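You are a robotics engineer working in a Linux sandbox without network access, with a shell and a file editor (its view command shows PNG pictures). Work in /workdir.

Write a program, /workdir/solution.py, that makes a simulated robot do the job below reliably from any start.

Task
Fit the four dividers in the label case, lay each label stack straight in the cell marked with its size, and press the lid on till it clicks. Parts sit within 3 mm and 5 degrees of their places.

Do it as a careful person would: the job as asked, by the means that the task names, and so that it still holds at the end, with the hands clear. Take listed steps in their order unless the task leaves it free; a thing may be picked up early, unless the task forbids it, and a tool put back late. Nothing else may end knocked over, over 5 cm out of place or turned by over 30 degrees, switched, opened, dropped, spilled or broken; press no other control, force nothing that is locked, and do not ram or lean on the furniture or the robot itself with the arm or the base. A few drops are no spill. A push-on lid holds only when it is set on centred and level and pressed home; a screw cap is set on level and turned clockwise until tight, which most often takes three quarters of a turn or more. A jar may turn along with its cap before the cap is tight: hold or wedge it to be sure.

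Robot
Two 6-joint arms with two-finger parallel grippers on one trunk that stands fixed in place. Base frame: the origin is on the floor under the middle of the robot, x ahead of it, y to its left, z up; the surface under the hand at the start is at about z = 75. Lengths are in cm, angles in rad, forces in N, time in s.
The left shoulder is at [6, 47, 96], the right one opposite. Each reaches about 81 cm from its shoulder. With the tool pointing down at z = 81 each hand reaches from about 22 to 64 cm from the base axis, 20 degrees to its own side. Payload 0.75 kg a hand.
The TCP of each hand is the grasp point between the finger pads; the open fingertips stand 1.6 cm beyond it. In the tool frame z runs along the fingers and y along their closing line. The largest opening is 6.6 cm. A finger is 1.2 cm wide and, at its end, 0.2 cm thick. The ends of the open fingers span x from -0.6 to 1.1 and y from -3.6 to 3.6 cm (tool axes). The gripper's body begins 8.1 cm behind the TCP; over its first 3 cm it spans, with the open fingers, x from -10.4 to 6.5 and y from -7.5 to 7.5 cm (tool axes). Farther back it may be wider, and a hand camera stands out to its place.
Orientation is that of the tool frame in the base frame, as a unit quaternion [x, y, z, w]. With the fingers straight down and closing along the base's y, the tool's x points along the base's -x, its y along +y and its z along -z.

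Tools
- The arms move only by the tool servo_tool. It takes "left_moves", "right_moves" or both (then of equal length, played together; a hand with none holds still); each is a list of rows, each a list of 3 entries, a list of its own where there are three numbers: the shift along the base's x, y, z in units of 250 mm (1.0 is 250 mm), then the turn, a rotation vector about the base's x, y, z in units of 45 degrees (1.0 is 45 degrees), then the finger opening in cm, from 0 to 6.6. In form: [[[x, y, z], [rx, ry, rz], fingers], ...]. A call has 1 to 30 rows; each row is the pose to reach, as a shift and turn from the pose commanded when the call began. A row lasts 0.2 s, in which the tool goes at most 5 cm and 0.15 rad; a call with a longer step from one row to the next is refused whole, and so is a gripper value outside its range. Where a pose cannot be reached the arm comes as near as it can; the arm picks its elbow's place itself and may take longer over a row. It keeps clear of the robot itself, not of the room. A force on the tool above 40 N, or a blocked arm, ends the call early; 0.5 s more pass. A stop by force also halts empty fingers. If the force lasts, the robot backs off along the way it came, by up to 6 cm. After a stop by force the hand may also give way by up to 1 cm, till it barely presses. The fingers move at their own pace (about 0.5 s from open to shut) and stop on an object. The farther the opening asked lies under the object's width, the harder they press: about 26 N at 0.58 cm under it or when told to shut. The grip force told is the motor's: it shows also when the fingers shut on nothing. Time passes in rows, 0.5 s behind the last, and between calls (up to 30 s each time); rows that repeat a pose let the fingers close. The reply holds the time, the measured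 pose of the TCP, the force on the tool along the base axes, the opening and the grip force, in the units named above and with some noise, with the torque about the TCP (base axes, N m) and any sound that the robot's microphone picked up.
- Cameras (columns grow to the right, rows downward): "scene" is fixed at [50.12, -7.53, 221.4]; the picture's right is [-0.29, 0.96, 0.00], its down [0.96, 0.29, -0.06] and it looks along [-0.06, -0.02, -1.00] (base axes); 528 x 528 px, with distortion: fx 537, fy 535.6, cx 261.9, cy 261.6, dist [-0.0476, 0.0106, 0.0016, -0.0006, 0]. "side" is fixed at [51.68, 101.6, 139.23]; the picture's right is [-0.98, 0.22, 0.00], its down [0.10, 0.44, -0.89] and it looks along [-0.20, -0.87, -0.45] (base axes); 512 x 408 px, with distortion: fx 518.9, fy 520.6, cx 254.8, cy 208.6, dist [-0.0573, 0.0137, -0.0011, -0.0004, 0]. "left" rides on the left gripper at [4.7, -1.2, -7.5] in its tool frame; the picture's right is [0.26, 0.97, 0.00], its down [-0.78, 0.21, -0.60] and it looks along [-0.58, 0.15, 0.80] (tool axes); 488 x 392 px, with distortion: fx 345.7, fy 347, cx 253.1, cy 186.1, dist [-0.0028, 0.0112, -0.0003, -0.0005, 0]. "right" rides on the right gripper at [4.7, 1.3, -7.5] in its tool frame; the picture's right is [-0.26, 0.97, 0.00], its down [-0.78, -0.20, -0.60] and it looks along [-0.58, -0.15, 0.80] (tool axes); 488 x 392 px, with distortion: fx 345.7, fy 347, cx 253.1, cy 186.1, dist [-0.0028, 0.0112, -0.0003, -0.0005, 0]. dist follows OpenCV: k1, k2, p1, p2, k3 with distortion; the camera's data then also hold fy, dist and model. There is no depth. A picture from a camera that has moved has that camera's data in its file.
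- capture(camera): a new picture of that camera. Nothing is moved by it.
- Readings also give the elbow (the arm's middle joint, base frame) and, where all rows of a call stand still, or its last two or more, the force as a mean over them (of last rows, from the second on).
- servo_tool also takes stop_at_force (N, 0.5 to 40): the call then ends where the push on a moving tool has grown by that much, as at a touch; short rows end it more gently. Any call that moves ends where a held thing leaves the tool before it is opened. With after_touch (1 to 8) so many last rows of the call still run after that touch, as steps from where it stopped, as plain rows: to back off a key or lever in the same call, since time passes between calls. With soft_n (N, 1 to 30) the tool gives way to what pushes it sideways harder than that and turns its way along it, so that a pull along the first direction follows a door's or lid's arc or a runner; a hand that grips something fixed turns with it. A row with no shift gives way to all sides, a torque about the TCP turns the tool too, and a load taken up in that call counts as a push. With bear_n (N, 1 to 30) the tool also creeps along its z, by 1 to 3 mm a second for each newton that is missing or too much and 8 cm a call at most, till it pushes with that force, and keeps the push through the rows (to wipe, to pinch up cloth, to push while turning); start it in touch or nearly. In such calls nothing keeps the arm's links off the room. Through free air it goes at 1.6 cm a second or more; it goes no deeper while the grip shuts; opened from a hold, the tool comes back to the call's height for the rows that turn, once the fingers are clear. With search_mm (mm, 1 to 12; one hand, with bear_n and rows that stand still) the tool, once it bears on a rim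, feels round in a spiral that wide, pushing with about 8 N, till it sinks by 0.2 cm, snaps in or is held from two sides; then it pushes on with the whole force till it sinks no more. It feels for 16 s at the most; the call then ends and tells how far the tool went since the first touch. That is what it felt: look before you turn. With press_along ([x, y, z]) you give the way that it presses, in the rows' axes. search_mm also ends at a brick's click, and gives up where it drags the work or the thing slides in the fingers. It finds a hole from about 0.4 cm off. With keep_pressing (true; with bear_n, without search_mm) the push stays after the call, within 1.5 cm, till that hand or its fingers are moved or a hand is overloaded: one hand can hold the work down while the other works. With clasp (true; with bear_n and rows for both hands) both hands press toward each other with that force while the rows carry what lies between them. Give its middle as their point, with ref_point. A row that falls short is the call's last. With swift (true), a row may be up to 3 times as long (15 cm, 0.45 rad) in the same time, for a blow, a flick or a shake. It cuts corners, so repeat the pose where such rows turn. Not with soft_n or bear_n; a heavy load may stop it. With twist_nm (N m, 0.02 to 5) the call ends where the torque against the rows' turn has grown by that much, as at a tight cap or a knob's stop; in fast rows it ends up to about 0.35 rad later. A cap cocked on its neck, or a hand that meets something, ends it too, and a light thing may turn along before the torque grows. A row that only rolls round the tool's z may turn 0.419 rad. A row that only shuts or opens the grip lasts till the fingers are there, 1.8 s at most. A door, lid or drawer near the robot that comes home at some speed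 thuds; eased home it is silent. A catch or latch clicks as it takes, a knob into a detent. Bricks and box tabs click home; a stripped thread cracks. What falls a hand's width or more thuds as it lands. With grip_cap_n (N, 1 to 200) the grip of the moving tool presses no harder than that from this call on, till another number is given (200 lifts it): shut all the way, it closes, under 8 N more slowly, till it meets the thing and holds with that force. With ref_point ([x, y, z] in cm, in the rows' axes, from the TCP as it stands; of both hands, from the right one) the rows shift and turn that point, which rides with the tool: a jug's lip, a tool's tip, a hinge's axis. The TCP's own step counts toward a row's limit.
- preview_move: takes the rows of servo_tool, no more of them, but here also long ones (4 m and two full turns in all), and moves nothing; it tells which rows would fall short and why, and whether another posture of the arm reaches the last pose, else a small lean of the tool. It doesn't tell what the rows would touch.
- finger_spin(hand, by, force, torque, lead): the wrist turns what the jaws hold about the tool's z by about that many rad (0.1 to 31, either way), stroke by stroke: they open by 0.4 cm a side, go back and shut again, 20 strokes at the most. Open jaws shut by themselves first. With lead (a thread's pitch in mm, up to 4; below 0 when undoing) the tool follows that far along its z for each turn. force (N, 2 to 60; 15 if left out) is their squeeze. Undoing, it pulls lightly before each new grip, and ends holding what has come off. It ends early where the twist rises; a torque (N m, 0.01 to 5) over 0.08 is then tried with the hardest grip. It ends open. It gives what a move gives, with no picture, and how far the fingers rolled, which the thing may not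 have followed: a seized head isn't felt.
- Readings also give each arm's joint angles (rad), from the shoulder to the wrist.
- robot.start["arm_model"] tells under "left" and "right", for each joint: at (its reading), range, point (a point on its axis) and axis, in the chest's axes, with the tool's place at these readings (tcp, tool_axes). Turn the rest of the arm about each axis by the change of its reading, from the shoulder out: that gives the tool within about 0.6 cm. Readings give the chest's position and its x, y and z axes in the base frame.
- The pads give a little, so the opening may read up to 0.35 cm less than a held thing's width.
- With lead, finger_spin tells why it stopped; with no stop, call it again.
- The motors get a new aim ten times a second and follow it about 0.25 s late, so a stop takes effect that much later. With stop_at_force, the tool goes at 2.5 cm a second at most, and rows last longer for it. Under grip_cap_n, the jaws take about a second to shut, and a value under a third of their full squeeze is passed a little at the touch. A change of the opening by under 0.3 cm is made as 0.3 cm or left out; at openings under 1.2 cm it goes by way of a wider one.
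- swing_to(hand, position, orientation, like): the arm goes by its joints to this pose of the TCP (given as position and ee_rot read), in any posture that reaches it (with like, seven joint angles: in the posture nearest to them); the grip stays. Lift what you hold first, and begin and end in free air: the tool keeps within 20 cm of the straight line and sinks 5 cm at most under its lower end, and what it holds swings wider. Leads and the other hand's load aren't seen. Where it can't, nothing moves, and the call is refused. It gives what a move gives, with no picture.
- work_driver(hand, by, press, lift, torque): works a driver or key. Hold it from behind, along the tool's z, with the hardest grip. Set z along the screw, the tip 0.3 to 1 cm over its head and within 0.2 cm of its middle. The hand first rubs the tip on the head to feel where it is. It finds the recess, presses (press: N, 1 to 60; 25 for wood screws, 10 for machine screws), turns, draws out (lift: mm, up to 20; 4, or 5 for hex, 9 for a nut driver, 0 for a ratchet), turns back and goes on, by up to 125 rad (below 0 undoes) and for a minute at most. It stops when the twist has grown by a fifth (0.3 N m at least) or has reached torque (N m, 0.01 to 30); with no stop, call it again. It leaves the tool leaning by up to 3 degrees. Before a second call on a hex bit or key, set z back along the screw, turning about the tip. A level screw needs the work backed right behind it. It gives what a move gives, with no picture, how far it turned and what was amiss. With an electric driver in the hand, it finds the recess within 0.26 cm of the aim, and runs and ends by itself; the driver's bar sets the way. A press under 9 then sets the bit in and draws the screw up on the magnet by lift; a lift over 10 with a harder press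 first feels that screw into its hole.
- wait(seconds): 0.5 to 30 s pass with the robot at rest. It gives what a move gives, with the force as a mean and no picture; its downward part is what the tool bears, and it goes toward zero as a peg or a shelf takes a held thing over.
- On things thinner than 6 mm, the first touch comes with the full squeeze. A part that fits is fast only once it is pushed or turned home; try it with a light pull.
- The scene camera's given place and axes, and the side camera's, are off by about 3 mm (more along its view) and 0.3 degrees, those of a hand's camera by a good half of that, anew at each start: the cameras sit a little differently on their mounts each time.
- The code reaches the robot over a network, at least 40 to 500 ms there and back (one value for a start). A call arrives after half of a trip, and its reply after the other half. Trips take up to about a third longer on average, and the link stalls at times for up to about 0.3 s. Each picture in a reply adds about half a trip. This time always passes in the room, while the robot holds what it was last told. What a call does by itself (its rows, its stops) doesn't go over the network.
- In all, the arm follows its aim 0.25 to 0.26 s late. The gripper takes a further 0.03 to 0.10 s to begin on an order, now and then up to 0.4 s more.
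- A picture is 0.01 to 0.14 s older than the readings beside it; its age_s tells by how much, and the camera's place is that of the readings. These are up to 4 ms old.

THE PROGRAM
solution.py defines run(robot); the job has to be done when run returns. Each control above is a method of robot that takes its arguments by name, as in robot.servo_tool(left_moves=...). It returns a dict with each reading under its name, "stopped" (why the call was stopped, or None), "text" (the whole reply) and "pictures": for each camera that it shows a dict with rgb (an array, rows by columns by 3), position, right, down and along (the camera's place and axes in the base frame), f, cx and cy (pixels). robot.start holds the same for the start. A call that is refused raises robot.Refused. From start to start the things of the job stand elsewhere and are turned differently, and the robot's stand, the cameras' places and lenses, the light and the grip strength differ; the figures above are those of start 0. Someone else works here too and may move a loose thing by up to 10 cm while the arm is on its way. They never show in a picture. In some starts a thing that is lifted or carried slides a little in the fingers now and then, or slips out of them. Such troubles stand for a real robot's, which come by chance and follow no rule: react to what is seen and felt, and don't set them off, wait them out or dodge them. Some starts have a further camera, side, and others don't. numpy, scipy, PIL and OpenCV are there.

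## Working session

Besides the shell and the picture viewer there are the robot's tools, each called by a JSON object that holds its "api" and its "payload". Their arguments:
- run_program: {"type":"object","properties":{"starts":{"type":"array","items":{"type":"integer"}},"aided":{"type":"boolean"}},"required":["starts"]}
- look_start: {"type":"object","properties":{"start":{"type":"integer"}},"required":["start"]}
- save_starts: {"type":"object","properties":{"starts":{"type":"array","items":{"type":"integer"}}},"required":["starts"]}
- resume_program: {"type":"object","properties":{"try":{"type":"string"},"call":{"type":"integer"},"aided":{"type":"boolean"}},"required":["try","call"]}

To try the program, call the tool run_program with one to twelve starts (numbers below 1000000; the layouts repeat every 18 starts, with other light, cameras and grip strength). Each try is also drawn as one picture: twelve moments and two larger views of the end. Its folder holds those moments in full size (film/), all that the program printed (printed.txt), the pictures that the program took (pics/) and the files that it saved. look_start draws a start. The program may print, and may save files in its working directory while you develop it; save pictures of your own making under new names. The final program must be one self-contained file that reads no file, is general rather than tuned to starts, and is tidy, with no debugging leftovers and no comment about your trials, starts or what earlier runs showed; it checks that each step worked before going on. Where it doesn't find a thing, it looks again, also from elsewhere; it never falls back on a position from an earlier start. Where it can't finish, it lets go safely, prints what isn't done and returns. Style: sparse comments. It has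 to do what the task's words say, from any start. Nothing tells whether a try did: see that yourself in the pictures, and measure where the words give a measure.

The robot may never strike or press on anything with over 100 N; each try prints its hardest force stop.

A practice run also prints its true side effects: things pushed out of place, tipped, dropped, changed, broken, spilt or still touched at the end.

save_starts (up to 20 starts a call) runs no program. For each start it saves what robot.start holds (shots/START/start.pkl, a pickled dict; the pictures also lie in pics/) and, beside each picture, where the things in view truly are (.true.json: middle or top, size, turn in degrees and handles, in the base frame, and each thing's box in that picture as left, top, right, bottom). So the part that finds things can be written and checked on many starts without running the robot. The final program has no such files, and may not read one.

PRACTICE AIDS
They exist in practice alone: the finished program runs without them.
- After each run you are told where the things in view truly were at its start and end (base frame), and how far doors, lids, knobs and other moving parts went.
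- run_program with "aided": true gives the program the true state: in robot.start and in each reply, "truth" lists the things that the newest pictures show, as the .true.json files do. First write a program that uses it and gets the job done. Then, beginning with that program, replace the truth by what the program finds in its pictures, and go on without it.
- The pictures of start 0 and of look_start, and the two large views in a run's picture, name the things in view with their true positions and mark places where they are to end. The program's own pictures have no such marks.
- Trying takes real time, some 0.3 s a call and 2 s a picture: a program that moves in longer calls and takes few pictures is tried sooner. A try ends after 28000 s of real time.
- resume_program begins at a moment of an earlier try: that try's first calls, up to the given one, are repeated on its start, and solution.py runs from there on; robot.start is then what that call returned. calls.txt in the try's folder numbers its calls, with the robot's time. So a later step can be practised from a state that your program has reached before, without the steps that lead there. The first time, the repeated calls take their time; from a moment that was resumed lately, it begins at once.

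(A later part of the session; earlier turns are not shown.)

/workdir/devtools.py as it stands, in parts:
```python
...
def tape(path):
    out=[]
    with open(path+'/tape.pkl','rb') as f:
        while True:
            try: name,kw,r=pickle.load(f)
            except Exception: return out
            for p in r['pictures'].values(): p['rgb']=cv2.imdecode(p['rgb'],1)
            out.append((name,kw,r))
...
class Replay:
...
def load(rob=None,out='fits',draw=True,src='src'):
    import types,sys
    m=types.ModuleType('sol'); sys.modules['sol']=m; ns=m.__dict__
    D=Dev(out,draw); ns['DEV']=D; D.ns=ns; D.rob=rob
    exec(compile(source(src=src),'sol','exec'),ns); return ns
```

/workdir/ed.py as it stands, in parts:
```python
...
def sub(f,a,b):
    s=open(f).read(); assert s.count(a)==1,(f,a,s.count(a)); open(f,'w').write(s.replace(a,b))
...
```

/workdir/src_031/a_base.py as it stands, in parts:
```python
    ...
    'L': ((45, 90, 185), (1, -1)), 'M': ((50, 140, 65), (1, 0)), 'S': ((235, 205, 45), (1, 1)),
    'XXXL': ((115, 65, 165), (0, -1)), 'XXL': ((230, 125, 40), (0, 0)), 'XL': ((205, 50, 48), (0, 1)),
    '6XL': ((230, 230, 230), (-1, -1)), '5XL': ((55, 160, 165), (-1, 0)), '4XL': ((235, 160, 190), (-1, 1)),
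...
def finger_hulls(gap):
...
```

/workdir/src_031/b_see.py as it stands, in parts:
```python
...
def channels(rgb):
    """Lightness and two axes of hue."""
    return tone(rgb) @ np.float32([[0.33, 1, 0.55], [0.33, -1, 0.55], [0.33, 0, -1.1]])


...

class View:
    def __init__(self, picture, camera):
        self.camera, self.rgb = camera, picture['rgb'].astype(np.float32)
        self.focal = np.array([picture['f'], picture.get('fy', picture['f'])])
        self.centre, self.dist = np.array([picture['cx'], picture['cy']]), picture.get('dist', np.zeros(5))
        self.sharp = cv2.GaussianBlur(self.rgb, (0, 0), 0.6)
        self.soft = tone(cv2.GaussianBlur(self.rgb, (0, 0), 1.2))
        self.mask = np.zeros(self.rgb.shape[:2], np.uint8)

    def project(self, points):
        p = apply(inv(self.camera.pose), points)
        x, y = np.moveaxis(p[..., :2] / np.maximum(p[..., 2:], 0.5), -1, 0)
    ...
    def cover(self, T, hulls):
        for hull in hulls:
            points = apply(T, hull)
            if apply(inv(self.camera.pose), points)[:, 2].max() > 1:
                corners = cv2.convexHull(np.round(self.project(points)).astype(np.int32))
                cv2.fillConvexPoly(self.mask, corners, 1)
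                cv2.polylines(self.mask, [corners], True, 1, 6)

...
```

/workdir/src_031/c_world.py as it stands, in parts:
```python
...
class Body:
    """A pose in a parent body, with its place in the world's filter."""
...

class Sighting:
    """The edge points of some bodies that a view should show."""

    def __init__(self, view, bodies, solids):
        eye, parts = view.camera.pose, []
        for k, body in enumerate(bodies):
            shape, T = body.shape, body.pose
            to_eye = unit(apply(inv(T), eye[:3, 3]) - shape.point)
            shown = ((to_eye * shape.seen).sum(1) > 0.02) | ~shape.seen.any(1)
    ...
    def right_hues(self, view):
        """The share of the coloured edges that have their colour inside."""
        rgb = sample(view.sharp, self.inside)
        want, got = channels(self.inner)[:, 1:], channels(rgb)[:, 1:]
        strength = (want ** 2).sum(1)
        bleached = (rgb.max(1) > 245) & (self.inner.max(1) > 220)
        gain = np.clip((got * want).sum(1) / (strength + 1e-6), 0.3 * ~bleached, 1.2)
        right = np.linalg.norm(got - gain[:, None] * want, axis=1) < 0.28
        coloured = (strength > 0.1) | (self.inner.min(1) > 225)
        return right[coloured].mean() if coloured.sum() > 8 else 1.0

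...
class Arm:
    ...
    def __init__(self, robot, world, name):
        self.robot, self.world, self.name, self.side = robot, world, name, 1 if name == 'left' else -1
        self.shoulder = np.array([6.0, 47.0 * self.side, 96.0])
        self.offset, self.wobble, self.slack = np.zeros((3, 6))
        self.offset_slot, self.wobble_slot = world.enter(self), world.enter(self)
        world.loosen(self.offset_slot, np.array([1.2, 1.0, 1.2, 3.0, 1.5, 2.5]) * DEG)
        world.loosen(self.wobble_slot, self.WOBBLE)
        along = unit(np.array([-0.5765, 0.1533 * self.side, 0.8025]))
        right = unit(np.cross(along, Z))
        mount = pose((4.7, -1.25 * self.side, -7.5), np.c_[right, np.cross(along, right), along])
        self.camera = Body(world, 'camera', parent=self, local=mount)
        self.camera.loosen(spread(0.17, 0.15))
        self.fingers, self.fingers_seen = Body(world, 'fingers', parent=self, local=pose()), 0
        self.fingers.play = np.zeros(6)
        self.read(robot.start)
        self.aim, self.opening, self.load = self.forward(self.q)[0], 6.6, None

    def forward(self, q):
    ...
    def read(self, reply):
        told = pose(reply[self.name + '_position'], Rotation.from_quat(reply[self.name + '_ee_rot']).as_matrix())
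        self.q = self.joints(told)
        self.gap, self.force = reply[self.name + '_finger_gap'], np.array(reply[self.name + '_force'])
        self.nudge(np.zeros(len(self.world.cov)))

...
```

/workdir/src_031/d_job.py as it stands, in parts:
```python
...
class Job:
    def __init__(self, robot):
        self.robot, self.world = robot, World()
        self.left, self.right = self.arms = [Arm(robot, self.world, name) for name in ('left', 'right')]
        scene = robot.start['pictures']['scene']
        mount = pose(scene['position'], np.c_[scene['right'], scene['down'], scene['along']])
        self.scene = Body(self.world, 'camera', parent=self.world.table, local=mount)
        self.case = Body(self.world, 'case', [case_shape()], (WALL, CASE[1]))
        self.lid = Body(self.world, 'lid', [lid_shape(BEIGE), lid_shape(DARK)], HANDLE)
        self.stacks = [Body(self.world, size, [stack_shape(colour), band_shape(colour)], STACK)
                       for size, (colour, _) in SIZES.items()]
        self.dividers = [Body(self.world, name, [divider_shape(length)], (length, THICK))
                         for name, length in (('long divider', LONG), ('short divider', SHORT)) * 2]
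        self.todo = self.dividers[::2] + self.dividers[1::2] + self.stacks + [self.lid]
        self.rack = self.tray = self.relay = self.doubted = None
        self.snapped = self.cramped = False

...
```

```bash
cd /workdir; cat > t65.py <<'E'
import glob,sys,numpy as np,cv2,pickle
from devtools import *
ns=load(draw=False,out='/tmp/f')
def camera(side):
    unit,pose,Z=ns['unit'],ns['pose'],ns['Z']
    along=unit(np.array([-0.5765,0.1533*side,0.8025])); right=unit(np.cross(along,Z))
    class C: pass
    c=C(); c.pose=pose((4.7,-1.25*side,-7.5),np.c_[right,np.cross(along,right),along]); return c
starts={}
for f in glob.glob('shots/*/start.pkl'): starts[int(f.split('/')[1])]=pickle.load(open(f,'rb'))
for run in glob.glob('runs/0[23]*'):
    n=int(run.split('start')[1])
    if n in starts: continue
    try:
        _,_,r=pickle.load(open(run+'/tape.pkl','rb'))
    except Exception: continue
    for p in r['pictures'].values(): p['rgb']=cv2.imdecode(p['rgb'],1)
    starts[n]=r
pickle.dump(starts,open('/tmp/starts.pkl','wb'))
rows=[]
for n,r in sorted(starts.items()):
    for cam,side in (('left',1),('right',-1)):
        p=r['pictures'][cam]; v=ns['View'](p,camera(side)); v.cover(np.eye(4),ns['finger_hulls'](6.6))
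        m=cv2.erode(v.mask,np.ones((21,21)))>0
        lin=np.log(v.rgb[m].mean(0)); al=np.log(v.rgb.mean((0,1)))
        rows.append([n,side,*(lin-lin.mean()),*(al-al.mean())])
rows=np.array(rows); o=np.argsort(rows[:,4]-rows[:,2])
print(len(rows)); print(rows[o[:12]]); print(rows[o[-16:]]); print(np.percentile(rows[:,2:5],[5,25,50,75,95],axis=0))
sc=[]
for n,r in sorted(starts.items()):
    rgb=r['pictures']['scene']['rgb'].astype(float); al=np.log(rgb.mean((0,1)))
    ch=ns['channels'](cv2.blur(rgb,(5,5))).reshape(-1,3); ch=ch[(rgb.max(2)<245).ravel()&(rgb.mean(2)>90).ravel()]
    H,a,b=np.histogram2d(ch[:,1],ch[:,2],np.arange(-1,1.01,.02)); H=cv2.GaussianBlur(H,(0,0),1); i,j=np.unravel_index(H.argmax(),H.shape)
    sc.append([n,*(al-al.mean()),a[i]+.01,b[j]+.01])
sc=np.array(sc); o=np.argsort(sc[:,5]); print(sc[o[:10]]); print(sc[o[-10:]])
E
export OMP_NUM_THREADS=1; python t65.py
```

```text
210
[[   4.      1.      0.21   -0.04   -0.16    0.22   -0.01   -0.21]
 [1046.      1.      0.19   -0.01   -0.18    0.23    0.     -0.24]
 [2008.     -1.      0.16   -0.02   -0.14    0.19    0.01   -0.2 ]
 [3026.      1.      0.15   -0.01   -0.13    0.18    0.     -0.18]
 [2015.     -1.      0.12    0.02   -0.14    0.15    0.04   -0.18]
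 [1142.     -1.      0.11    0.02   -0.13    0.16    0.03   -0.2 ]
 [2030.      1.      0.12    0.01   -0.13    0.18    0.02   -0.19]
 [3013.     -1.      0.12    0.01   -0.13    0.17    0.02   -0.19]
 [3000.      1.      0.11    0.01   -0.13    0.13    0.02   -0.16]
 [2003.      1.      0.12   -0.01   -0.12    0.15    0.     -0.15]
 [2034.     -1.      0.12   -0.     -0.11    0.17    0.01   -0.18]
 [3005.     -1.      0.12   -0.01   -0.11    0.15    0.02   -0.17]]
[[2009.      1.     -0.02    0.01    0.01    0.04    0.02   -0.06]
 [   4.     -1.     -0.01    0.      0.01    0.07    0.01   -0.07]
 [2027.      1.     -0.02    0.      0.01    0.05    0.01   -0.06]
 [2037.     -1.     -0.03    0.03    0.01    0.07    0.03   -0.1 ]
 [2034.      1.     -0.03    0.02    0.01    0.04    0.02   -0.07]
 [2023.      1.     -0.02    0.      0.02    0.07    0.01   -0.07]
 [1221.      1.     -0.02    0.      0.02    0.11    0.03   -0.14]
 [3029.      1.     -0.02   -0.02    0.04    0.05   -0.01   -0.04]
 [3008.     -1.     -0.03    0.01    0.03    0.04    0.01   -0.05]
 [  11.      1.     -0.03    0.      0.03    0.06    0.01   -0.07]
 [3035.      1.     -0.04   -0.      0.04    0.02    0.     -0.03]
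 [   0.      1.     -0.04    0.01    0.03    0.04    0.02   -0.06]
 [   6.      1.     -0.08    0.03    0.05    0.      0.03   -0.03]
 [1065.      1.     -0.18    0.03    0.15   -0.08    0.03    0.05]
 [3029.     -1.     -0.19    0.03    0.16   -0.1     0.03    0.07]
 [3058.      1.     -0.59    0.13    0.46   -0.68    0.12    0.56]]
[[-0.02 -0.02 -0.12]
 [ 0.02 -0.   -0.08]
 [ 0.04  0.01 -0.05]
 [ 0.07  0.01 -0.02]
 [ 0.11  0.03  0.02]]
[[3029.     -0.01   -0.01    0.02   -0.05   -0.11]
 [3008.     -0.01   -0.      0.01   -0.03   -0.09]
 [1065.      0.02   -0.     -0.02   -0.03   -0.07]
 [2017.      0.03   -0.01   -0.01   -0.01   -0.07]
 [3009.      0.04    0.01   -0.04   -0.03   -0.07]
 [3014.      0.06   -0.     -0.05   -0.01   -0.05]
 [   0.      0.02    0.     -0.02   -0.03   -0.05]
 [3016.     -0.01    0.01   -0.01   -0.05   -0.05]
 [2024.      0.04    0.02   -0.06   -0.03   -0.03]
 [2023.      0.07    0.01   -0.08   -0.01   -0.03]]
[[2034.      0.1     0.01   -0.11    0.05    0.07]
 [1008.      0.11    0.03   -0.14    0.03    0.09]
 [2030.      0.1     0.02   -0.13    0.03    0.09]
 [2014.      0.12    0.01   -0.13    0.05    0.09]
 [2019.      0.14    0.02   -0.16    0.05    0.09]
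 [3010.      0.11    0.01   -0.12    0.05    0.09]
 [  13.      0.07    0.02   -0.09    0.03    0.09]
 [3023.      0.13   -0.01   -0.12    0.09    0.09]
 [3015.      0.14    0.02   -0.15    0.05    0.11]
 [1084.      0.15    0.01   -0.16    0.07    0.13]]
```

```bash
cd /workdir; python - <<'E'
import pickle,numpy as np,cv2
s=pickle.load(open('/tmp/starts.pkl','rb'))
ns=[3029,3008,1084,3015,2014,5,7,2019]
im=[s[n]['pictures']['scene']['rgb'] for n in ns]
im=[cv2.resize(i,(400,400),interpolation=cv2.INTER_AREA) for i in im]
cv2.imwrite('m1.png',np.vstack([np.hstack(im[:4]),np.hstack(im[4:])])[:,:,::-1])
E
```

```text
(no output)
```

View /workdir/m1.png

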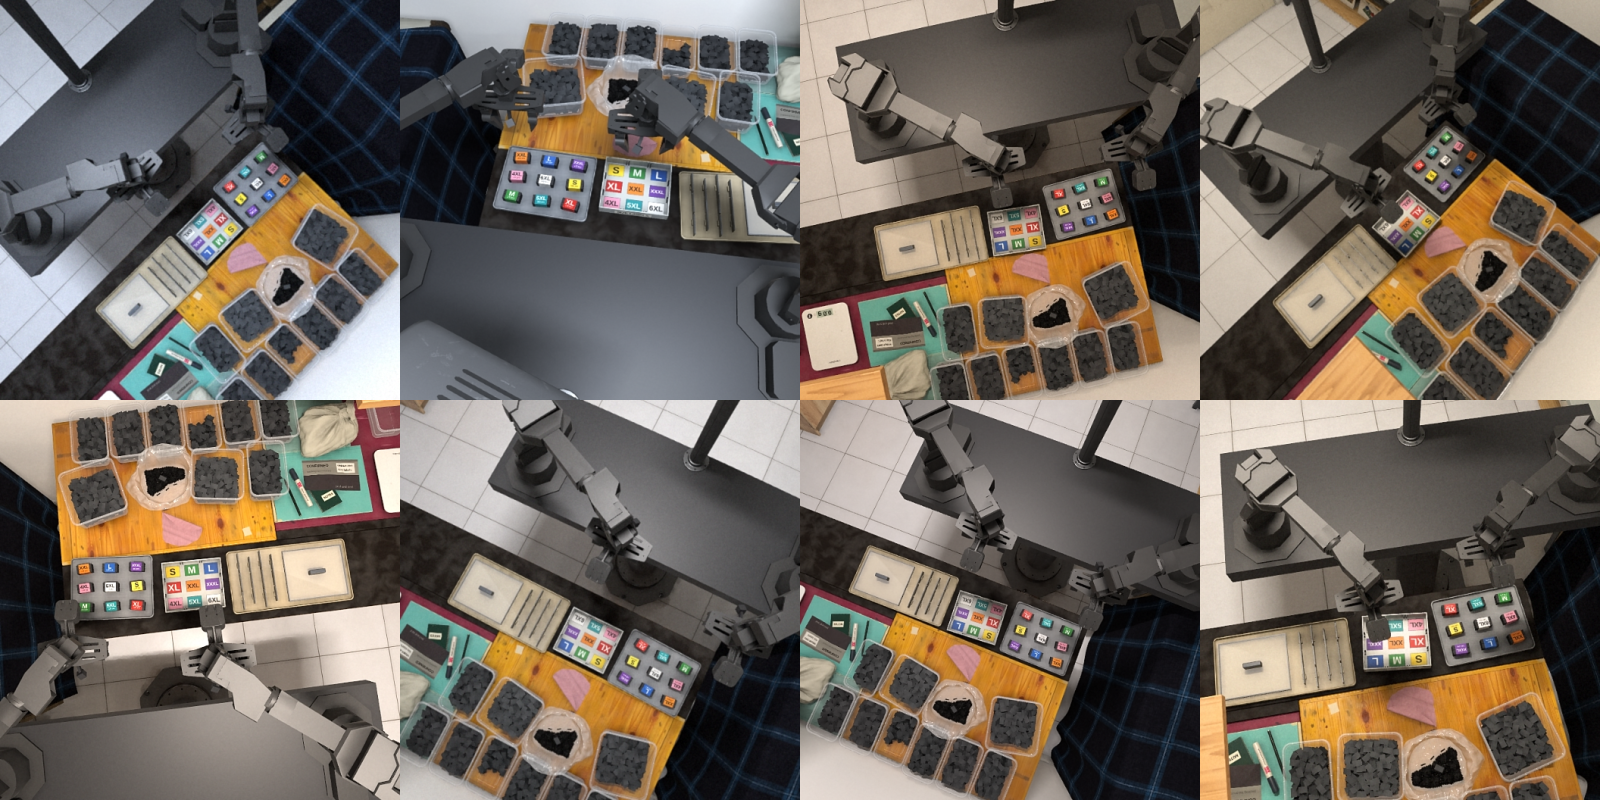

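```bash
cd /workdir; cat > t66.py <<'E'
import glob,sys,numpy as np,cv2,pickle
from devtools import *
ns=load(draw=False,out='/tmp/f')
def camera(side):
    unit,pose,Z=ns['unit'],ns['pose'],ns['Z']
    along=unit(np.array([-0.5765,0.1533*side,0.8025])); right=unit(np.cross(along,Z))
    class C: pass
    c=C(); c.pose=pose((4.7,-1.25*side,-7.5),np.c_[right,np.cross(along,right),along]); return c
def cast(rgb):
    rgb=cv2.resize(rgb.astype(np.float32),None,fx=.25,fy=.25,interpolation=cv2.INTER_AREA)
    logs=np.log(rgb[(rgb.min(2)>12)&(rgb.max(2)<235)])
    hues=logs-logs.mean(1,keepdims=True)
    near=np.linalg.norm(hues[:,None]-hues[::40],axis=2)<0.07
    return hues[near[:,near.sum(0).argmax()]].mean(0)
def fing(p,side,gap):
    v=ns['View'](p,camera(side)); v.cover(np.eye(4),ns['finger_hulls'](gap))
    m=cv2.erode(v.mask,np.ones((21,21)))>0
    lin=np.log(v.rgb[m].mean(0)); return lin-lin.mean()
starts=pickle.load(open('/tmp/starts.pkl','rb'))
rows=[];sc=[]
t0=time.time()
for n,r in sorted(starts.items()):
    for cam,side in (('left',1),('right',-1)):
        p=r['pictures'][cam]; rows.append([n,side,*(cast(p['rgb'])-fing(p,side,6.6))])
    sc.append([n,*cast(r['pictures']['scene']['rgb'])])
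print(time.time()-t0)
rows=np.array(rows); print(np.percentile(rows[:,2:],[0,5,50,95,100],axis=0))
sc=np.array(sc); print(np.percentile(sc[:,1:],[0,5,50,95,100],axis=0))
for run in sys.argv[1:]:
    t=tape(run)
    for cam in ('left','right','scene'):
        c=np.array([cast(r['pictures'][cam]['rgb']) for _,_,r in t if cam in r['pictures']])
        print(run,cam,len(c),c[0],np.median(c,0),c.min(0),c.max(0))
E
export OMP_NUM_THREADS=1; python t66.py runs/031_*
```

```text
40.30797290802002
[[-0.21 -0.08 -0.02]
 [-0.04 -0.02 -0.01]
 [-0.01  0.    0.01]
 [ 0.01  0.01  0.03]
 [ 0.03  0.02  0.25]]
[[-0.05 -0.02 -0.1 ]
 [-0.03 -0.01 -0.07]
 [ 0.01  0.   -0.02]
 [ 0.07  0.02  0.04]
 [ 0.09  0.02  0.06]]
runs/031_start3029 left 27 [-0.02 -0.01  0.03] [-0.02 -0.01  0.03] [-0.04 -0.02  0.01] [-0.   -0.01  0.06]
runs/031_start3029 right 44 [-0.19  0.02  0.17] [-0.2   0.03  0.17] [-0.22  0.02  0.03] [-0.08  0.05  0.19]
runs/031_start3029 scene 8 [-0.05 -0.01  0.06] [-0.05 -0.01  0.06] [-0.05 -0.01  0.06] [-0.05 -0.01  0.06]
runs/031_start3031 left 23 [ 0.04  0.01 -0.05] [ 0.03  0.01 -0.04] [ 0.01  0.   -0.07] [ 0.06  0.01 -0.02]
runs/031_start3031 right 75 [ 0.05  0.02 -0.07] [ 0.04  0.02 -0.05] [ 0.01  0.01 -0.16] [ 0.13  0.04 -0.02]
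runs/031_start3031 scene 5 [-0.02  0.01  0.01] [-0.02  0.01  0.01] [-0.02  0.01  0.01] [-0.01  0.01  0.01]
runs/031_start3035 left 32 [-0.03 -0.    0.03] [-0.04 -0.    0.04] [-0.05 -0.01  0.02] [-0.02  0.    0.06]
runs/031_start3035 right 78 [ 0.04 -0.01 -0.04] [ 0.05 -0.01 -0.04] [ 0.03 -0.01 -0.15] [ 0.12  0.02 -0.02]
runs/031_start3035 scene 5 [ 0. -0.  0.] [ 0. -0.  0.] [-0.   -0.01 -0.  ] [ 0.   -0.    0.01]
runs/031_start3038 left 32 [ 0.02 -0.   -0.02] [ 0.02 -0.01 -0.01] [ 0.   -0.01 -0.04] [ 0.05 -0.    0.01]
runs/031_start3038 right 77 [ 0.06 -0.01 -0.05] [ 0.07 -0.01 -0.06] [ 0.05 -0.01 -0.16] [ 0.14  0.02 -0.04]
runs/031_start3038 scene 4 [ 0.01 -0.01 -0.  ] [ 0.01 -0.01 -0.  ] [ 0.01 -0.01 -0.01] [ 0.02 -0.01 -0.  ]
runs/031_start3040 left 32 [ 0.04  0.   -0.04] [ 0.03  0.   -0.03] [ 0.01 -0.   -0.07] [ 0.06  0.01 -0.01]
runs/031_start3040 right 79 [ 0.07 -0.01 -0.07] [ 0.07 -0.01 -0.06] [ 0.05 -0.01 -0.17] [ 0.15  0.02 -0.04]
runs/031_start3040 scene 4 [ 0.02 -0.   -0.01] [ 0.02 -0.   -0.01] [ 0.02 -0.   -0.02] [ 0.02 -0.   -0.01]
runs/031_start3058 left 13 [-0.8   0.09  0.71] [-0.6   0.12  0.48] [-0.8   0.09  0.47] [-0.58  0.13  0.71]
runs/031_start3058 right 14 [ 0.03 -0.   -0.03] [ 0.04  0.   -0.04] [ 0.03 -0.   -0.05] [ 0.05  0.   -0.03]
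runs/031_start3058 scene 7 [ 0.   -0.01  0.  ] [ 0.01 -0.01 -0.  ] [ 0.   -0.01 -0.  ] [ 0.01 -0.01  0.  ]
```

```bash
cd /workdir; cat > t67.py <<'E'
exec(open('t66.py').read().split('starts=pickle')[0])
def cast(rgb,lo=12,power=0,rad=0.07):
    rgb=cv2.resize(rgb.astype(np.float32),None,fx=.125,fy=.125,interpolation=cv2.INTER_AREA)
    rgb=rgb[(rgb.min(2)>lo)&(rgb.max(2)<235)]
    logs=np.log(rgb)
    hues=logs-logs.mean(1,keepdims=True)
    near=(np.linalg.norm(hues[:,None]-hues[::10],axis=2)<rad)*rgb.mean(1)[:,None]**power
    return np.average(hues,0,near[:,near.sum(0).argmax()])
starts=pickle.load(open('/tmp/starts.pkl','rb'))
F={(n,cam):fing(r['pictures'][cam],side,6.6) for n,r in starts.items() for cam,side in (('left',1),('right',-1))}
for kw in (dict(),dict(lo=20),dict(power=1),dict(power=.5),dict(power=1,rad=.12),dict(power=1,lo=20,rad=.1)):
    rows=np.array([cast(starts[n]['pictures'][cam]['rgb'],**kw)-f for (n,cam),f in F.items()])
    sc=np.array([cast(r['pictures']['scene']['rgb'],**kw) for r in starts.values()])
    print(kw,np.percentile(rows[:,2]-rows[:,0],[0,1,5,50,95,99,100]),np.percentile(sc[:,2]-sc[:,0],[0,5,50,95,100]),cast(starts[3058]['pictures']['left']['rgb'],**kw))
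cv2.imwrite('m1.png',np.hstack([starts[n]['pictures'][c]['rgb'] for n,c in ((3058,'left'),(3058,'right'),(3029,'right'))])[:,:,::-1])
E
export OMP_NUM_THREADS=1; python t67.py
```

```text
{} [-0.05 -0.04 -0.02  0.02  0.06  0.12  0.47] [-0.19 -0.14 -0.03  0.07  0.11] [-0.81  0.09  0.72]
{'lo': 20} [-0.05 -0.04 -0.02  0.02  0.07  0.1   0.26] [-0.19 -0.14 -0.03  0.07  0.11] [-0.61  0.12  0.49]
{'power': 1} [-0.03 -0.03  0.    0.04  0.09  0.12  0.47] [-0.19 -0.14 -0.03  0.06  0.11] [-0.81  0.09  0.72]
{'power': 0.5} [-0.03 -0.03 -0.01  0.03  0.08  0.12  0.47] [-0.19 -0.14 -0.03  0.06  0.11] [-0.81  0.09  0.72]
{'power': 1, 'rad': 0.12} [-0.1  -0.06 -0.05  0.01  0.06  0.1   0.54] [-0.21 -0.16 -0.05  0.04  0.1 ] [-0.85  0.11  0.74]
{'power': 1, 'lo': 20, 'rad': 0.1} [-0.06 -0.04 -0.02  0.02  0.07  0.08  0.12] [-0.2  -0.16 -0.05  0.05  0.1 ] [-0.61  0.12  0.49]
```

View /workdir/m1.png

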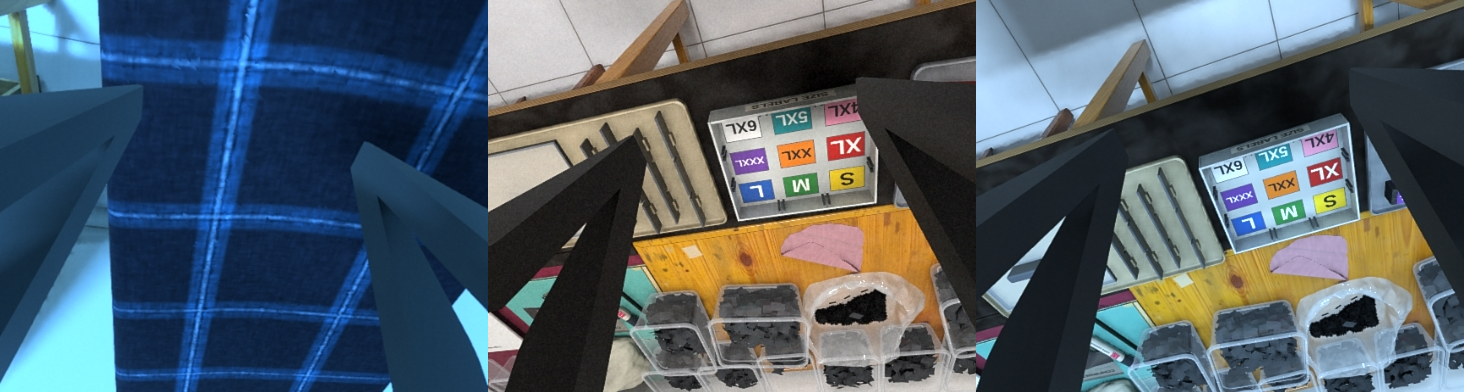

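```bash
cd /workdir; nproc; cat > t68.py <<'E'
import sys,io,contextlib,pickle,os
from devtools import *
from multiprocessing import Pool
def one(run):
    src='src_'+run.split('/')[1][:3]
    rob=Replay(run); ns=load(rob,out='/tmp/f',draw=False,src=src); D=ns['DEV']; out=[]
    def fit(L):
        view,seen=L['view'],L['seen']
        if L['shares'][0]>0.75 and L['surprise']<80 and seen.bodies[0].name in (*ns['SIZES'],'case'):
            out.append(dict(run=run,call=rob.n,cam=view.camera.parent.name,name=seen.bodies[0].name,loose=seen.bodies[0].loose,held=seen.bodies[0].parent.name in('left','right'),rgb=ns['sample'](view.sharp,seen.inside),inner=seen.inner,hue=L['hues'],share=L['shares'][0]))
    D.fit=fit; D.move=lambda L:None; D.true=lambda *a:None
    with contextlib.redirect_stdout(io.StringIO()):
        try: ns['run'](rob)
        except End as e: pass
    print(run,rob.n,len(rob.t),len(out),flush=True)
    return out
if __name__=='__main__':
    with Pool(int(os.cpu_count())) as p: res=sum(p.map(one,sys.argv[1:],1),[])
    pickle.dump(res,open('t68.pkl','wb'))
E
export OMP_NUM_THREADS=1; time timeout 560 python t68.py runs/031_* runs/030_*
```

```text
2
runs/031_start3031 473 475 109
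runs/031_start3029 338 340 95
runs/031_start3035 534 536 123
runs/031_start3038 523 525 120
runs/031_start3040 548 550 123
runs/030_start3013 468 470 116
runs/030_start3014 429 431 98
runs/031_start3058 78 80 62
runs/030_start3018 454 456 106
runs/030_start3019 436 438 109
runs/030_start3020 538 540 128
runs/030_start3021 403 405 102
runs/030_start3023 440 442 103
runs/030_start3022 388 390 84
runs/030_start3024 498 500 115
runs/030_start3025 459 461 114
runs/030_start3026 434 436 104
runs/030_start3027 463 465 104
real	3m1.544s
user	5m44.228s
sys	0m8.636s
```

```bash
cd /workdir; cat ed.py; python - <<'E'
from ed import *
sub(B,'''class View:
    def __init__(self, picture, camera):
        self.camera, self.rgb = camera, picture['rgb'].astype(np.float32)
''','''def white_balance(pixels):
    """Gains that make the commonest hue among these pixels grey."""
    pixels = pixels[(pixels.min(1) > 3) & (pixels.max(1) < 235)]
    pixels = pixels[::len(pixels) // 3000 + 1]
    hues = np.log(pixels) @ HUE
    near = (np.linalg.norm(hues[:, None] - hues[::10], axis=2) < 0.1) * pixels.mean(1, keepdims=True)
    return np.exp(-np.average(hues, 0, near[:, near.sum(0).argmax()])).astype(np.float32)


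def balanced(raw, gains):
    """A channel that was cut off is taken to be as bright as the brightest."""
    rgb, cut = raw * gains, np.clip((raw - 235) / 15, 0, 1)
    return np.minimum(rgb + cut * (rgb.max(-1, keepdims=True) - rgb), 255)


class View:
    def __init__(self, picture, camera):
        self.camera, self.rgb = camera, balanced(picture['rgb'].astype(np.float32), camera.gains)
''')
sub(C,'''class Sighting:''','''class Camera(Body):
    def __init__(self, world, parent, mount):
        super().__init__(world, 'camera', parent=parent, local=mount)
        self.gains = np.ones(3, np.float32)

    def balance(self, picture, grey=()):
        """Takes out the colour cast, going by the grey hulls on the parent or else by the whole picture."""
        view = View(picture, self)
        view.cover(self.parent.pose, grey)
        self.gains = white_balance(view.sharp[view.mask == view.mask.max()])


class Sighting:''')
sub(C,"self.camera = Body(world, 'camera', parent=self, local=mount)","self.camera = Camera(world, self, mount)")
sub(C,'''        self.read(robot.start)
''','''        self.read(robot.start)
        self.camera.balance(robot.start['pictures'][name], finger_hulls(self.gap))
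''')
sub(D,'''        self.scene = Body(self.world, 'camera', parent=self.world.table, local=mount)
''','''        self.scene = Camera(self.world, self.world.table, mount)
        self.scene.balance(scene)
''')
E
cat > t69.py <<'E'
import pickle
from devtools import *
ns=load(draw=False,out='/tmp/f'); starts=pickle.load(open('/tmp/starts.pkl','rb'))
class R: pass
G={}
for n,s in starts.items():
    r=R(); r.start=s; j=ns['Job'](r); G[n]=dict(left=j.left.camera.gains,right=j.right.camera.gains,scene=j.scene.gains)
pickle.dump(G,open('t69.pkl','wb'))
for c in ('left','right','scene'):
    g=np.log([v[c] for v in G.values()]); print(c,np.percentile(g,[0,5,50,95,100],axis=0).T)
print(G[3058],G[3029])
E
export OMP_NUM_THREADS=1; python t69.py
```

```text
A,B,C,D,E=['src/%s.py'%p for p in ('a_base','b_see','c_world','d_job','e_steps')]
def sub(f,a,b):
    s=open(f).read(); assert s.count(a)==1,(f,a,s.count(a)); open(f,'w').write(s.replace(a,b))
def between(f,a,b,new):
    s=open(f).read(); i=s.index(a); j=s.index(b,i); open(f,'w').write(s[:i]+new+s[j:])
left [[-0.22 -0.12 -0.05  0.02  0.61]
 [-0.12 -0.02 -0.    0.02  0.04]
 [-0.49 -0.02  0.05  0.12  0.18]]
right [[-0.15 -0.12 -0.06  0.    0.2 ]
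 [-0.03 -0.03 -0.01  0.01  0.02]
 [-0.17  0.    0.07  0.13  0.15]]
scene [[-0.1  -0.08 -0.02  0.02  0.05]
 [-0.02 -0.02 -0.    0.01  0.02]
 [-0.06 -0.03  0.02  0.08  0.1 ]]
{'left': array([1.85, 0.89, 0.61], dtype=float32), 'right': array([0.95, 1.  , 1.05], dtype=float32), 'scene': array([1.  , 1.01, 1.  ], dtype=float32)} {'left': array([1.01, 1.01, 0.98], dtype=float32), 'right': array([1.22, 0.97, 0.84], dtype=float32), 'scene': array([1.05, 1.01, 0.94], dtype=float32)}
```

```bash
cd /workdir; cat > t70.py <<'E'
import pickle
from devtools import *
ns=load(draw=False,out='/tmp/f'); G=pickle.load(open('t69.pkl','rb')); res=pickle.load(open('t68.pkl','rb'))
SIZES=ns['SIZES']; channels=ns['channels']; names=list(SIZES)
def hues(rgb,inner,lim=.28):
    want,got=channels(inner)[:,1:],channels(rgb)[:,1:]
    strength=(want**2).sum(1)
    bleached=(rgb.max(1)>245)&(inner.max(1)>220)
    gain=np.clip((got*want).sum(1)/(strength+1e-6),0.3*~bleached,1.2)
    d=np.linalg.norm(got-gain[:,None]*want,axis=1)
    col=(strength>0.1)|(inner.min(1)>225)
    return (np.quantile(d[col],.45) if col.sum()>8 else 0)
for bal in (0,1):
    print('balanced',bal)
    M={n:[] for n in names}; case=[]; obs={n:[] for n in names}; worst=[]
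    for r in res:
        rgb=ns['balanced'](r['rgb'],G[int(r['run'].split('start')[1])][r['cam']]) if bal else r['rgb']
        if r['name']=='case': case.append(hues(rgb,r['inner'])); continue
        band=(r['inner']==SIZES[r['name']][0]).all(1)
        if band.sum()<9: continue
        row=[]
        for n in names:
            inner=r['inner'].copy(); inner[band]=SIZES[n][0]; row.append(hues(rgb,inner))
        M[r['name']].append(row); obs[r['name']].append(np.median(rgb[band],0)); worst.append((round(float(row[names.index(r['name'])]),2),r['run'][5:],r['call'],r['cam'],r['name'],np.median(rgb[band],0).round()))
    print('case',np.percentile(case,[50,95,99,100]))
    for k,n in enumerate(names):
        m=np.array(M[n]); o=np.array(obs[n])
        print(f'{n:5s} n{len(m)} own',np.percentile(m[:,k],[50,95,100]),'others min',np.where(np.arange(9)==k,9,m.min(0)),'obs',np.median(o,0).round(),np.median(channels(o)[:,1:],0),'want',channels(SIZES[n][0])[1:])
    for w in sorted(worst,key=lambda w:-w[0])[:60:4]: print(w)
E
export OMP_NUM_THREADS=1; python t70.py
```

```text
balanced 0
case [0.05 0.34 0.46 0.49]
L     n124 own [0.04 0.07 0.14] others min [9.   0.41 0.42 0.34 0.42 0.72 0.35 0.26 0.41] obs [ 66. 118. 204.] [-0.41 -0.74] want [-0.53 -0.97]
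M     n111 own [0.1  0.2  0.21] others min [0.41 9.   0.43 0.52 0.47 0.64 0.31 0.29 0.38] obs [ 79. 162.  82.] [-0.57  0.27] want [-0.83  0.24]
S     n123 own [0.04 0.25 0.29] others min [0.36 0.26 9.   0.25 0.01 0.37 0.03 0.33 0.04] obs [241. 232.  92.] [0.05 0.93] want [0.13 1.43]
XXXL  n129 own [0.03 0.32 0.32] others min [0.3  0.53 0.65 9.   0.61 0.46 0.29 0.44 0.24] obs [117.  80. 180.] [ 0.33 -0.47] want [ 0.46 -0.6 ]
XXL   n97 own [0.04 0.11 0.15] others min [0.65 0.37 0.02 0.52 9.   0.31 0.34 0.56 0.33] obs [250. 162.  78.] [0.38 0.86] want [0.54 1.27]
XL    n76 own [0.04 0.08 0.11] others min [1.11 1.02 0.68 0.81 0.51 9.   0.82 1.12 0.47] obs [205.  62.  56.] [1.03 0.64] want [1.17 0.67]
6XL   n107 own [0.01 0.08 0.17] others min [0.26 0.23 0.   0.22 0.   0.28 9.   0.23 0.  ] obs [244. 242. 241.] [0. 0.] want [0. 0.]
5XL   n94 own [0.02 0.06 0.07] others min [0.19 0.27 0.65 0.44 0.65 0.78 0.37 9.   0.46] obs [ 76. 186. 187.] [-0.72 -0.41] want [-0.88 -0.51]
4XL   n69 own [0.03 0.08 0.16] others min [0.33 0.26 0.   0.12 0.   0.09 0.   0.3  9.  ] obs [254. 204. 227.] [0.18 0.  ] want [0.35 0.02]
(0.32, '031_start3029', 302, 'right', 'XXXL', array([ 90.,  75., 180.], dtype=float32))
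(0.32, '031_start3029', 302, 'right', 'XXXL', array([ 90.,  75., 180.], dtype=float32))
(0.32, '031_start3029', 307, 'right', 'XXXL', array([ 92.,  77., 184.], dtype=float32))
(0.32, '031_start3029', 312, 'right', 'XXXL', array([ 89.,  74., 178.], dtype=float32))
(0.32, '031_start3029', 331, 'right', 'XXXL', array([ 94.,  79., 188.], dtype=float32))
(0.32, '031_start3029', 331, 'right', 'XXXL', array([ 94.,  79., 188.], dtype=float32))
(0.32, '031_start3029', 336, 'right', 'XXXL', array([ 94.,  80., 185.], dtype=float32))
(0.28, '030_start3022', 227, 'left', 'S', array([236., 234., 212.], dtype=float32))
(0.27, '031_start3040', 242, 'left', 'S', array([243., 242., 214.], dtype=float32))
(0.21, '030_start3026', 338, 'left', 'M', array([ 97., 176.,  89.], dtype=float32))
(0.2, '030_start3013', 379, 'right', 'M', array([ 82., 145.,  75.], dtype=float32))
(0.17, '030_start3013', 261, 'right', '6XL', array([227., 210., 187.], dtype=float32))
(0.16, '030_start3026', 383, 'left', '4XL', array([255., 151., 164.], dtype=float32))
(0.14, '030_start3020', 418, 'left', 'M', array([ 89., 196.,  91.], dtype=float32))
(0.13, '030_start3014', 303, 'left', 'L', array([ 75., 156., 254.], dtype=float32))
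balanced 1
case [0.05 0.11 0.12 0.13]
L     n124 own [0.04 0.08 0.17] others min [9.   0.38 0.37 0.31 0.37 0.68 0.31 0.27 0.37] obs [ 62. 116. 216.] [-0.46 -0.85] want [-0.53 -0.97]
M     n111 own [0.02 0.04 0.07] others min [0.41 9.   0.47 0.53 0.48 0.68 0.33 0.26 0.41] obs [ 72. 161.  88.] [-0.62  0.19] want [-0.83  0.24]
S     n123 own [0.04 0.14 0.32] others min [0.33 0.23 9.   0.23 0.01 0.37 0.01 0.28 0.01] obs [231. 232.  96.] [0.01 0.86] want [0.13 1.43]
XXXL  n129 own [0.08 0.11 0.12] others min [0.31 0.56 0.64 9.   0.61 0.58 0.36 0.43 0.34] obs [115.  80. 164.] [ 0.31 -0.52] want [ 0.46 -0.6 ]
XXL   n97 own [0.05 0.1  0.14] others min [0.6  0.36 0.02 0.46 9.   0.3  0.28 0.55 0.27] obs [229. 162.  83.] [0.33 0.8 ] want [0.54 1.27]
XL    n76 own [0.02 0.05 0.06] others min [1.08 0.99 0.66 0.78 0.49 9.   0.79 1.09 0.44] obs [193.  62.  59.] [0.98 0.56] want [1.17 0.67]
6XL   n107 own [0.02 0.1  0.15] others min [0.2  0.23 0.   0.17 0.   0.4  9.   0.16 0.  ] obs [243. 246. 252.] [-0.01 -0.02] want [0. 0.]
5XL   n94 own [0.04 0.05 0.06] others min [0.23 0.32 0.69 0.49 0.69 0.82 0.42 9.   0.51] obs [ 73. 184. 199.] [-0.77 -0.49] want [-0.88 -0.51]
4XL   n69 own [0.05 0.1  0.1 ] others min [0.25 0.26 0.   0.09 0.   0.16 0.   0.26 9.  ] obs [244. 202. 238.] [ 0.15 -0.07] want [0.35 0.02]
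(0.32, '030_start3022', 227, 'left', 'S', array([229., 238., 217.], dtype=float32))
(0.31, '030_start3022', 227, 'left', 'S', array([229., 238., 215.], dtype=float32))
(0.15, '030_start3023', 265, 'right', '6XL', array([215., 241., 255.], dtype=float32))
(0.14, '030_start3022', 220, 'left', 'S', array([227., 237., 179.], dtype=float32))
(0.13, '031_start3040', 342, 'right', '6XL', array([207., 220., 239.], dtype=float32))
(0.12, '030_start3026', 274, 'right', 'XXXL', array([134.,  95., 205.], dtype=float32))
(0.11, '031_start3040', 389, 'right', 'XXXL', array([ 70.,  51., 105.], dtype=float32))
(0.11, '030_start3023', 273, 'right', 'XXXL', array([ 76.,  52., 119.], dtype=float32))
(0.1, '031_start3031', 280, 'right', 'XXXL', array([118.,  76., 180.], dtype=float32))
(0.1, '031_start3035', 470, 'left', '4XL', array([255., 211., 255.], dtype=float32))
(0.1, '031_start3040', 321, 'left', '6XL', array([215., 227., 242.], dtype=float32))
(0.1, '031_start3040', 382, 'right', 'XXXL', array([133., 100., 198.], dtype=float32))
(0.1, '030_start3013', 389, 'left', '4XL', array([220., 193., 225.], dtype=float32))
(0.1, '030_start3019', 284, 'right', 'XXXL', array([127.,  91., 188.], dtype=float32))
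(0.1, '030_start3023', 343, 'left', '4XL', array([228., 190., 227.], dtype=float32))
```

```bash
cd /workdir; grep -l "find_stacks" t*.py | xargs ls -lt | head; for f in $(grep -l "find_stacks" t*.py | xargs ls -t | head -2); do echo "--- $f"; cat $f; done
```

```text
-rw-r--r-- 1 agent agent 1362 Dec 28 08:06 t35.py
-rw-r--r-- 1 agent agent 2128 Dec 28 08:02 t31.py
-rw-r--r-- 1 agent agent 1109 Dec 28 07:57 t30.py
-rw-r--r-- 1 agent agent 1946 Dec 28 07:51 t29.py
--- t35.py
import devtools,pickle,numpy as np,types,cv2,sys
ns=devtools.load(None,'/tmp/fits',draw=False); globals().update({k:v for k,v in ns.items() if not k.startswith('__')})
ORDER='S M L XL XXL XXXL 4XL 5XL 6XL'.split(); st=pickle.load(open('shots/0/start.pkl','rb')); low=[]
for r in pickle.load(open('t32.pkl','rb')):
    job=Job(types.SimpleNamespace(start=st)); said=[]; DEV.say=lambda *a:said.append(a)
    v=View(r['pic'],types.SimpleNamespace(pose=r['cam']))
    if r['mask'] is not None: v.mask=r['mask']
    job.case.put(r['case'],on_table(1,1))
    for s in job.stacks:
        t=r['T'][ORDER.index(s.name)]
        if r['loose'] is not None and (s.name not in r['loose'] or (abs(t-r['case'][:2,3])<9).all()): s.put(r['case'],on_table(1,1),job.case)
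    L=[s for s in job.stacks if s.loose]
    if not L: continue
    if len(L)<9: job.tray=flat(r['case'][0,3],r['case'][1,3]+25,75)
    f=job.find_stacks(v,L); sc={a[0]:a[1] for a in said}
    E={s:r['T'][ORDER.index(s.name)]-s.pose[:2,3] for s in L if s.name in sc}; m=np.median(list(E.values()),0) if E else 0; out=[]
    for s in L:
        if s not in E: out.append(s.name+':----'); continue
        e=np.linalg.norm(E[s]-m)
        if e>1.2 or sc[s.name]<.38: out.append(f"{s.name}:{sc[s.name]:.2f}"+'?'*(s not in f)+(f"!{e:.1f}" if e>1.2 else ''))
    if out: print(r['name'],' '.join(out),flush=True)
--- t31.py
import devtools,pickle,numpy as np,types,cv2,sys,glob,json,io,contextlib
ns=devtools.load(None,'/tmp/fits',draw=False); globals().update({k:v for k,v in ns.items() if not k.startswith('__')})
ORDER='S M L XL XXL XXXL 4XL 5XL 6XL'.split(); st=pickle.load(open('shots/0/start.pkl','rb')); ims=[]
for d in sorted(glob.glob('runs/023_*')):
    R=pickle.load(open(d+'/ov.pkl','rb')); tr=R[0]['truth']; T=[t for t in tr if t['name']=='label stack']; K=[t for t in tr if t['name']=='label case'][0]
    for r in R:
        job=Job(types.SimpleNamespace(start=st)); said=[]; DEV.say=lambda *a:said.append(a)
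        view=View(list(r['pic'].values())[0],types.SimpleNamespace(pose=r['cam'])); view.mask=r['mask']; B=[job.case]+job.todo
        def err(b,name):
            c=[t for t in tr if t['name']==name]
            return min([np.linalg.norm(np.array(t['centre'][:2])-b.pose[:2,3]) for t in c]) if c and b.local is not None else -1
        if r['tag'].startswith(('tray','scene')):
            job.case.put(flat(*K['centre'][:2],75,np.radians(K['yaw']+90)),on_table(1,1)); f=job.find_stacks(view,job.stacks); sc={a[0]:a[1] for a in said}; out=[]
            E={s:np.array(T[ORDER.index(s.name)]['centre'][:2])-s.pose[:2,3] for s in job.stacks if s.name in sc}; m=np.median(list(E.values()),0)
            for s in sorted(job.stacks,key=lambda s:ORDER.index(s.name)):
                if s not in E: out.append(s.name+':----'); continue
                e=np.linalg.norm(E[s]-m); out.append(f"{s.name}:{sc[s.name]:.2f}"+'?'*(s not in f)+(f"!{e:.1f}" if e>1.2 else ''))
            print(d[-4:],r['tag'],m,' '.join(out),flush=True)
            if r['tag']!='scene': ims.append(cv2.resize(view.rgb.astype(np.uint8)[:,:,::-1],None,fx=.66,fy=.66,interpolation=cv2.INTER_AREA))
        elif len(sys.argv)>1:
            fn,b={'label case':(job.find_case,job.case),'case lid':(job.find_lid,job.lid),'long divider':(job.find_dividers,job.dividers[0])}[r['tag']]
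            fn(view,B); print('      ',r['tag'],'%.2f/%.1f'%(said[0][1],err(b,r['tag'])))
cv2.imwrite('v_st.png',np.vstack([np.hstack(ims[i:i+6]) for i in range(0,len(ims),6)]))
```

```bash
cd /workdir; python - <<'E'
from ed import *
sub(C,"bleached = (rgb.max(1) > 245) & (self.inner.max(1) > 220)","bleached = np.minimum(rgb.max(1), self.inner.max(1)) > 215")
sub(A,"'XXXL': ((115, 65, 165)","'XXXL': ((108, 65, 165)")
E
cat > t71.py <<'E'
import sys,io,contextlib,pickle,os,glob,types
from devtools import *
from multiprocessing import Pool
ORDER='S M L XL XXL XXXL 4XL 5XL 6XL'.split()
def head(path,n=30):
    out=[]
    with open(path+'/tape.pkl','rb') as f:
        for _ in range(n):
            name,kw,r=pickle.load(f)
            for p in r['pictures'].values(): p['rgb']=cv2.imdecode(p['rgb'],1)
            out.append((name,kw,r))
    return out
def one(a):
    run,src,cast=a
    t=head(run); tr=t[0][2].get('truth')
    rng=np.random.default_rng(0)
    for _,_,r in t:
        for p in r['pictures'].values(): p['rgb']=np.clip(p['rgb']*np.exp(cast),0,255).astype(np.uint8)
    rob=types.SimpleNamespace(start=t[0][2]); ns=load(rob,out='/tmp/f',draw=False,src=src); said=[]; ns['DEV'].say=lambda *a:said.append(a)
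    sc=[r for n,k,r in t if k.get('camera')=='scene']
    if len(sc)<2 or not tr: return None
    r=sc[1]; tr=r['truth']; tr=tr.get('things') if isinstance(tr,dict) else tr
    job=ns['Job'](rob); v=ns['View'](r['pictures']['scene'],job.scene); B=[job.case]+job.todo; f=[]
    for fn in (job.find_case,job.find_dividers,job.find_lid,job.find_stacks):
        try: f+=fn(v,B)
        except Exception as e: pass
    T=[x for x in tr if x['name']=='label stack']; S={a[0]:a[1] for a in said}; out=[]
    for b in B:
        if b not in f: out.append(b.name+':--'); continue
        name='label stack' if b in job.stacks else 'case lid' if b is job.lid else 'label case' if b is job.case else b.name
        c=[T[ORDER.index(b.name)]] if b in job.stacks and len(T)==9 else [x for x in tr if x['name']==name]
        e=min(np.linalg.norm(np.array(x['centre'][:2])-b.pose[:2,3]) for x in c)
        if e>2.3: out.append(f'{b.name}!{e:.1f}')
    return run[5:],out,[S.get(n,0) for n in ['case','rack','lid']+ORDER]
if __name__=='__main__':
    runs={r.split('start')[1]:r for r in sorted(glob.glob('runs/02[6-9]*')+glob.glob('runs/03*'))}
    for src,cast in eval(sys.argv[1]):
        with Pool(2) as p: res=[r for r in p.map(one,[(r,src,np.array(cast)) for r in runs.values()],1) if r]
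        S=np.array([r[2] for r in res]); print(src,cast,len(res),'bad',[r[:2] for r in res if r[1]][:8],sum(bool(r[1]) for r in res)); print('  min',S.min(0),'\n  p10',np.percentile(S,10,axis=0),flush=True)
E
export OMP_NUM_THREADS=1; time python t71.py "[('src_031',(0,0,0)),('src',(0,0,0)),('src',(-.6,.12,.48)),('src',(.35,0,-.35)),('src_031',(-.25,.03,.22))]"
```

```text
src_031 (0, 0, 0) 38 bad [('027_start1221', ['M:--', '6XL:--', '4XL:--']), ('027_start1046', ['long divider:--', 'long divider:--', 'short divider:--', 'short divider:--', 'lid:--'])] 2
  min [0.69 0.45 0.   0.57 0.   0.57 0.41 0.52 0.57 0.   0.57 0.  ] 
  p10 [0.72 0.73 0.85 0.61 0.51 0.61 0.63 0.56 0.6  0.53 0.6  0.55]
src (0, 0, 0) 38 bad [('027_start1221', ['M:--', '6XL:--', '4XL:--']), ('027_start1046', ['long divider:--', 'long divider:--', 'short divider:--', 'short divider:--', 'lid:--'])] 2
  min [0.69 0.45 0.   0.56 0.   0.57 0.3  0.53 0.59 0.   0.57 0.  ] 
  p10 [0.71 0.73 0.85 0.6  0.56 0.61 0.64 0.56 0.6  0.52 0.59 0.39]
src (-0.6, 0.12, 0.48) 38 bad [('027_start1221', ['M:--', '6XL:--', '4XL:--']), ('027_start1046', ['long divider:--', 'long divider:--', 'short divider:--', 'short divider:--', 'lid:--']), ('028_start3005', ['XL:--', '6XL:--', '4XL:--']), ('029_start3009', ['XL:--', '6XL:--', '4XL:--']), ('029_start3011', ['XL:--', '6XL:--', '4XL:--']), ('030_start3013', ['XL:--', '6XL:--', '4XL:--']), ('030_start3014', ['L:--', '6XL:--', '4XL:--']), ('030_start3024', ['6XL:--', '4XL:--'])] 11
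  min [0.6  0.45 0.   0.4  0.   0.   0.   0.53 0.23 0.   0.57 0.  ] 
  p10 [0.67 0.72 0.84 0.58 0.54 0.26 0.   0.56 0.39 0.   0.58 0.  ]
src (0.35, 0, -0.35) 38 bad [('027_start1221', ['M:--', '6XL:--', '4XL:--']), ('027_start1046', ['long divider:--', 'long divider:--', 'short divider:--', 'short divider:--', 'lid:--']), ('030_start3013', ['XL:--', '6XL:--', '4XL:--'])] 3
  min [0.63 0.45 0.   0.54 0.   0.57 0.   0.27 0.23 0.   0.57 0.  ] 
  p10 [0.66 0.73 0.85 0.58 0.44 0.61 0.39 0.38 0.41 0.32 0.59 0.51]
src_031 (-0.25, 0.03, 0.22) 38 bad [('027_start1221', ['M:--', 'XXXL!17.2', '6XL:--', '5XL!5.8', '4XL:--']), ('027_start1046', ['long divider:--', 'long divider:--', 'short divider:--', 'short divider:--', 'XXXL!17.5', '6XL:--', '4XL:--', 'lid:--']), ('027_start2014', ['XXXL!18.0', '6XL:--', '4XL:--']), ('027_start301', ['M:--', 'XXXL!17.6', 'XL:--', '6XL:--', '4XL:--']), ('028_start3000', ['M:--', 'XXXL!17.6', '6XL:--', '4XL:--']), ('028_start3001', ['XXXL!18.2', '6XL:--', '5XL!4.8', '4XL:--']), ('028_start3002', ['L!17.1', 'XXXL!17.1', '6XL:--', '4XL:--']), ('028_start3003', ['XXXL!17.4', '6XL:--', '5XL!5.8', '4XL:--'])] 38
  min [0.66 0.49 0.   0.   0.   0.58 0.   0.41 0.   0.   0.45 0.  ] 
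  p10 [0.7  0.68 0.84 0.   0.   0.6  0.   0.45 0.29 0.   0.5  0.  ]
real	4m20.877s
user	8m16.224s
sys	0m7.890s
```

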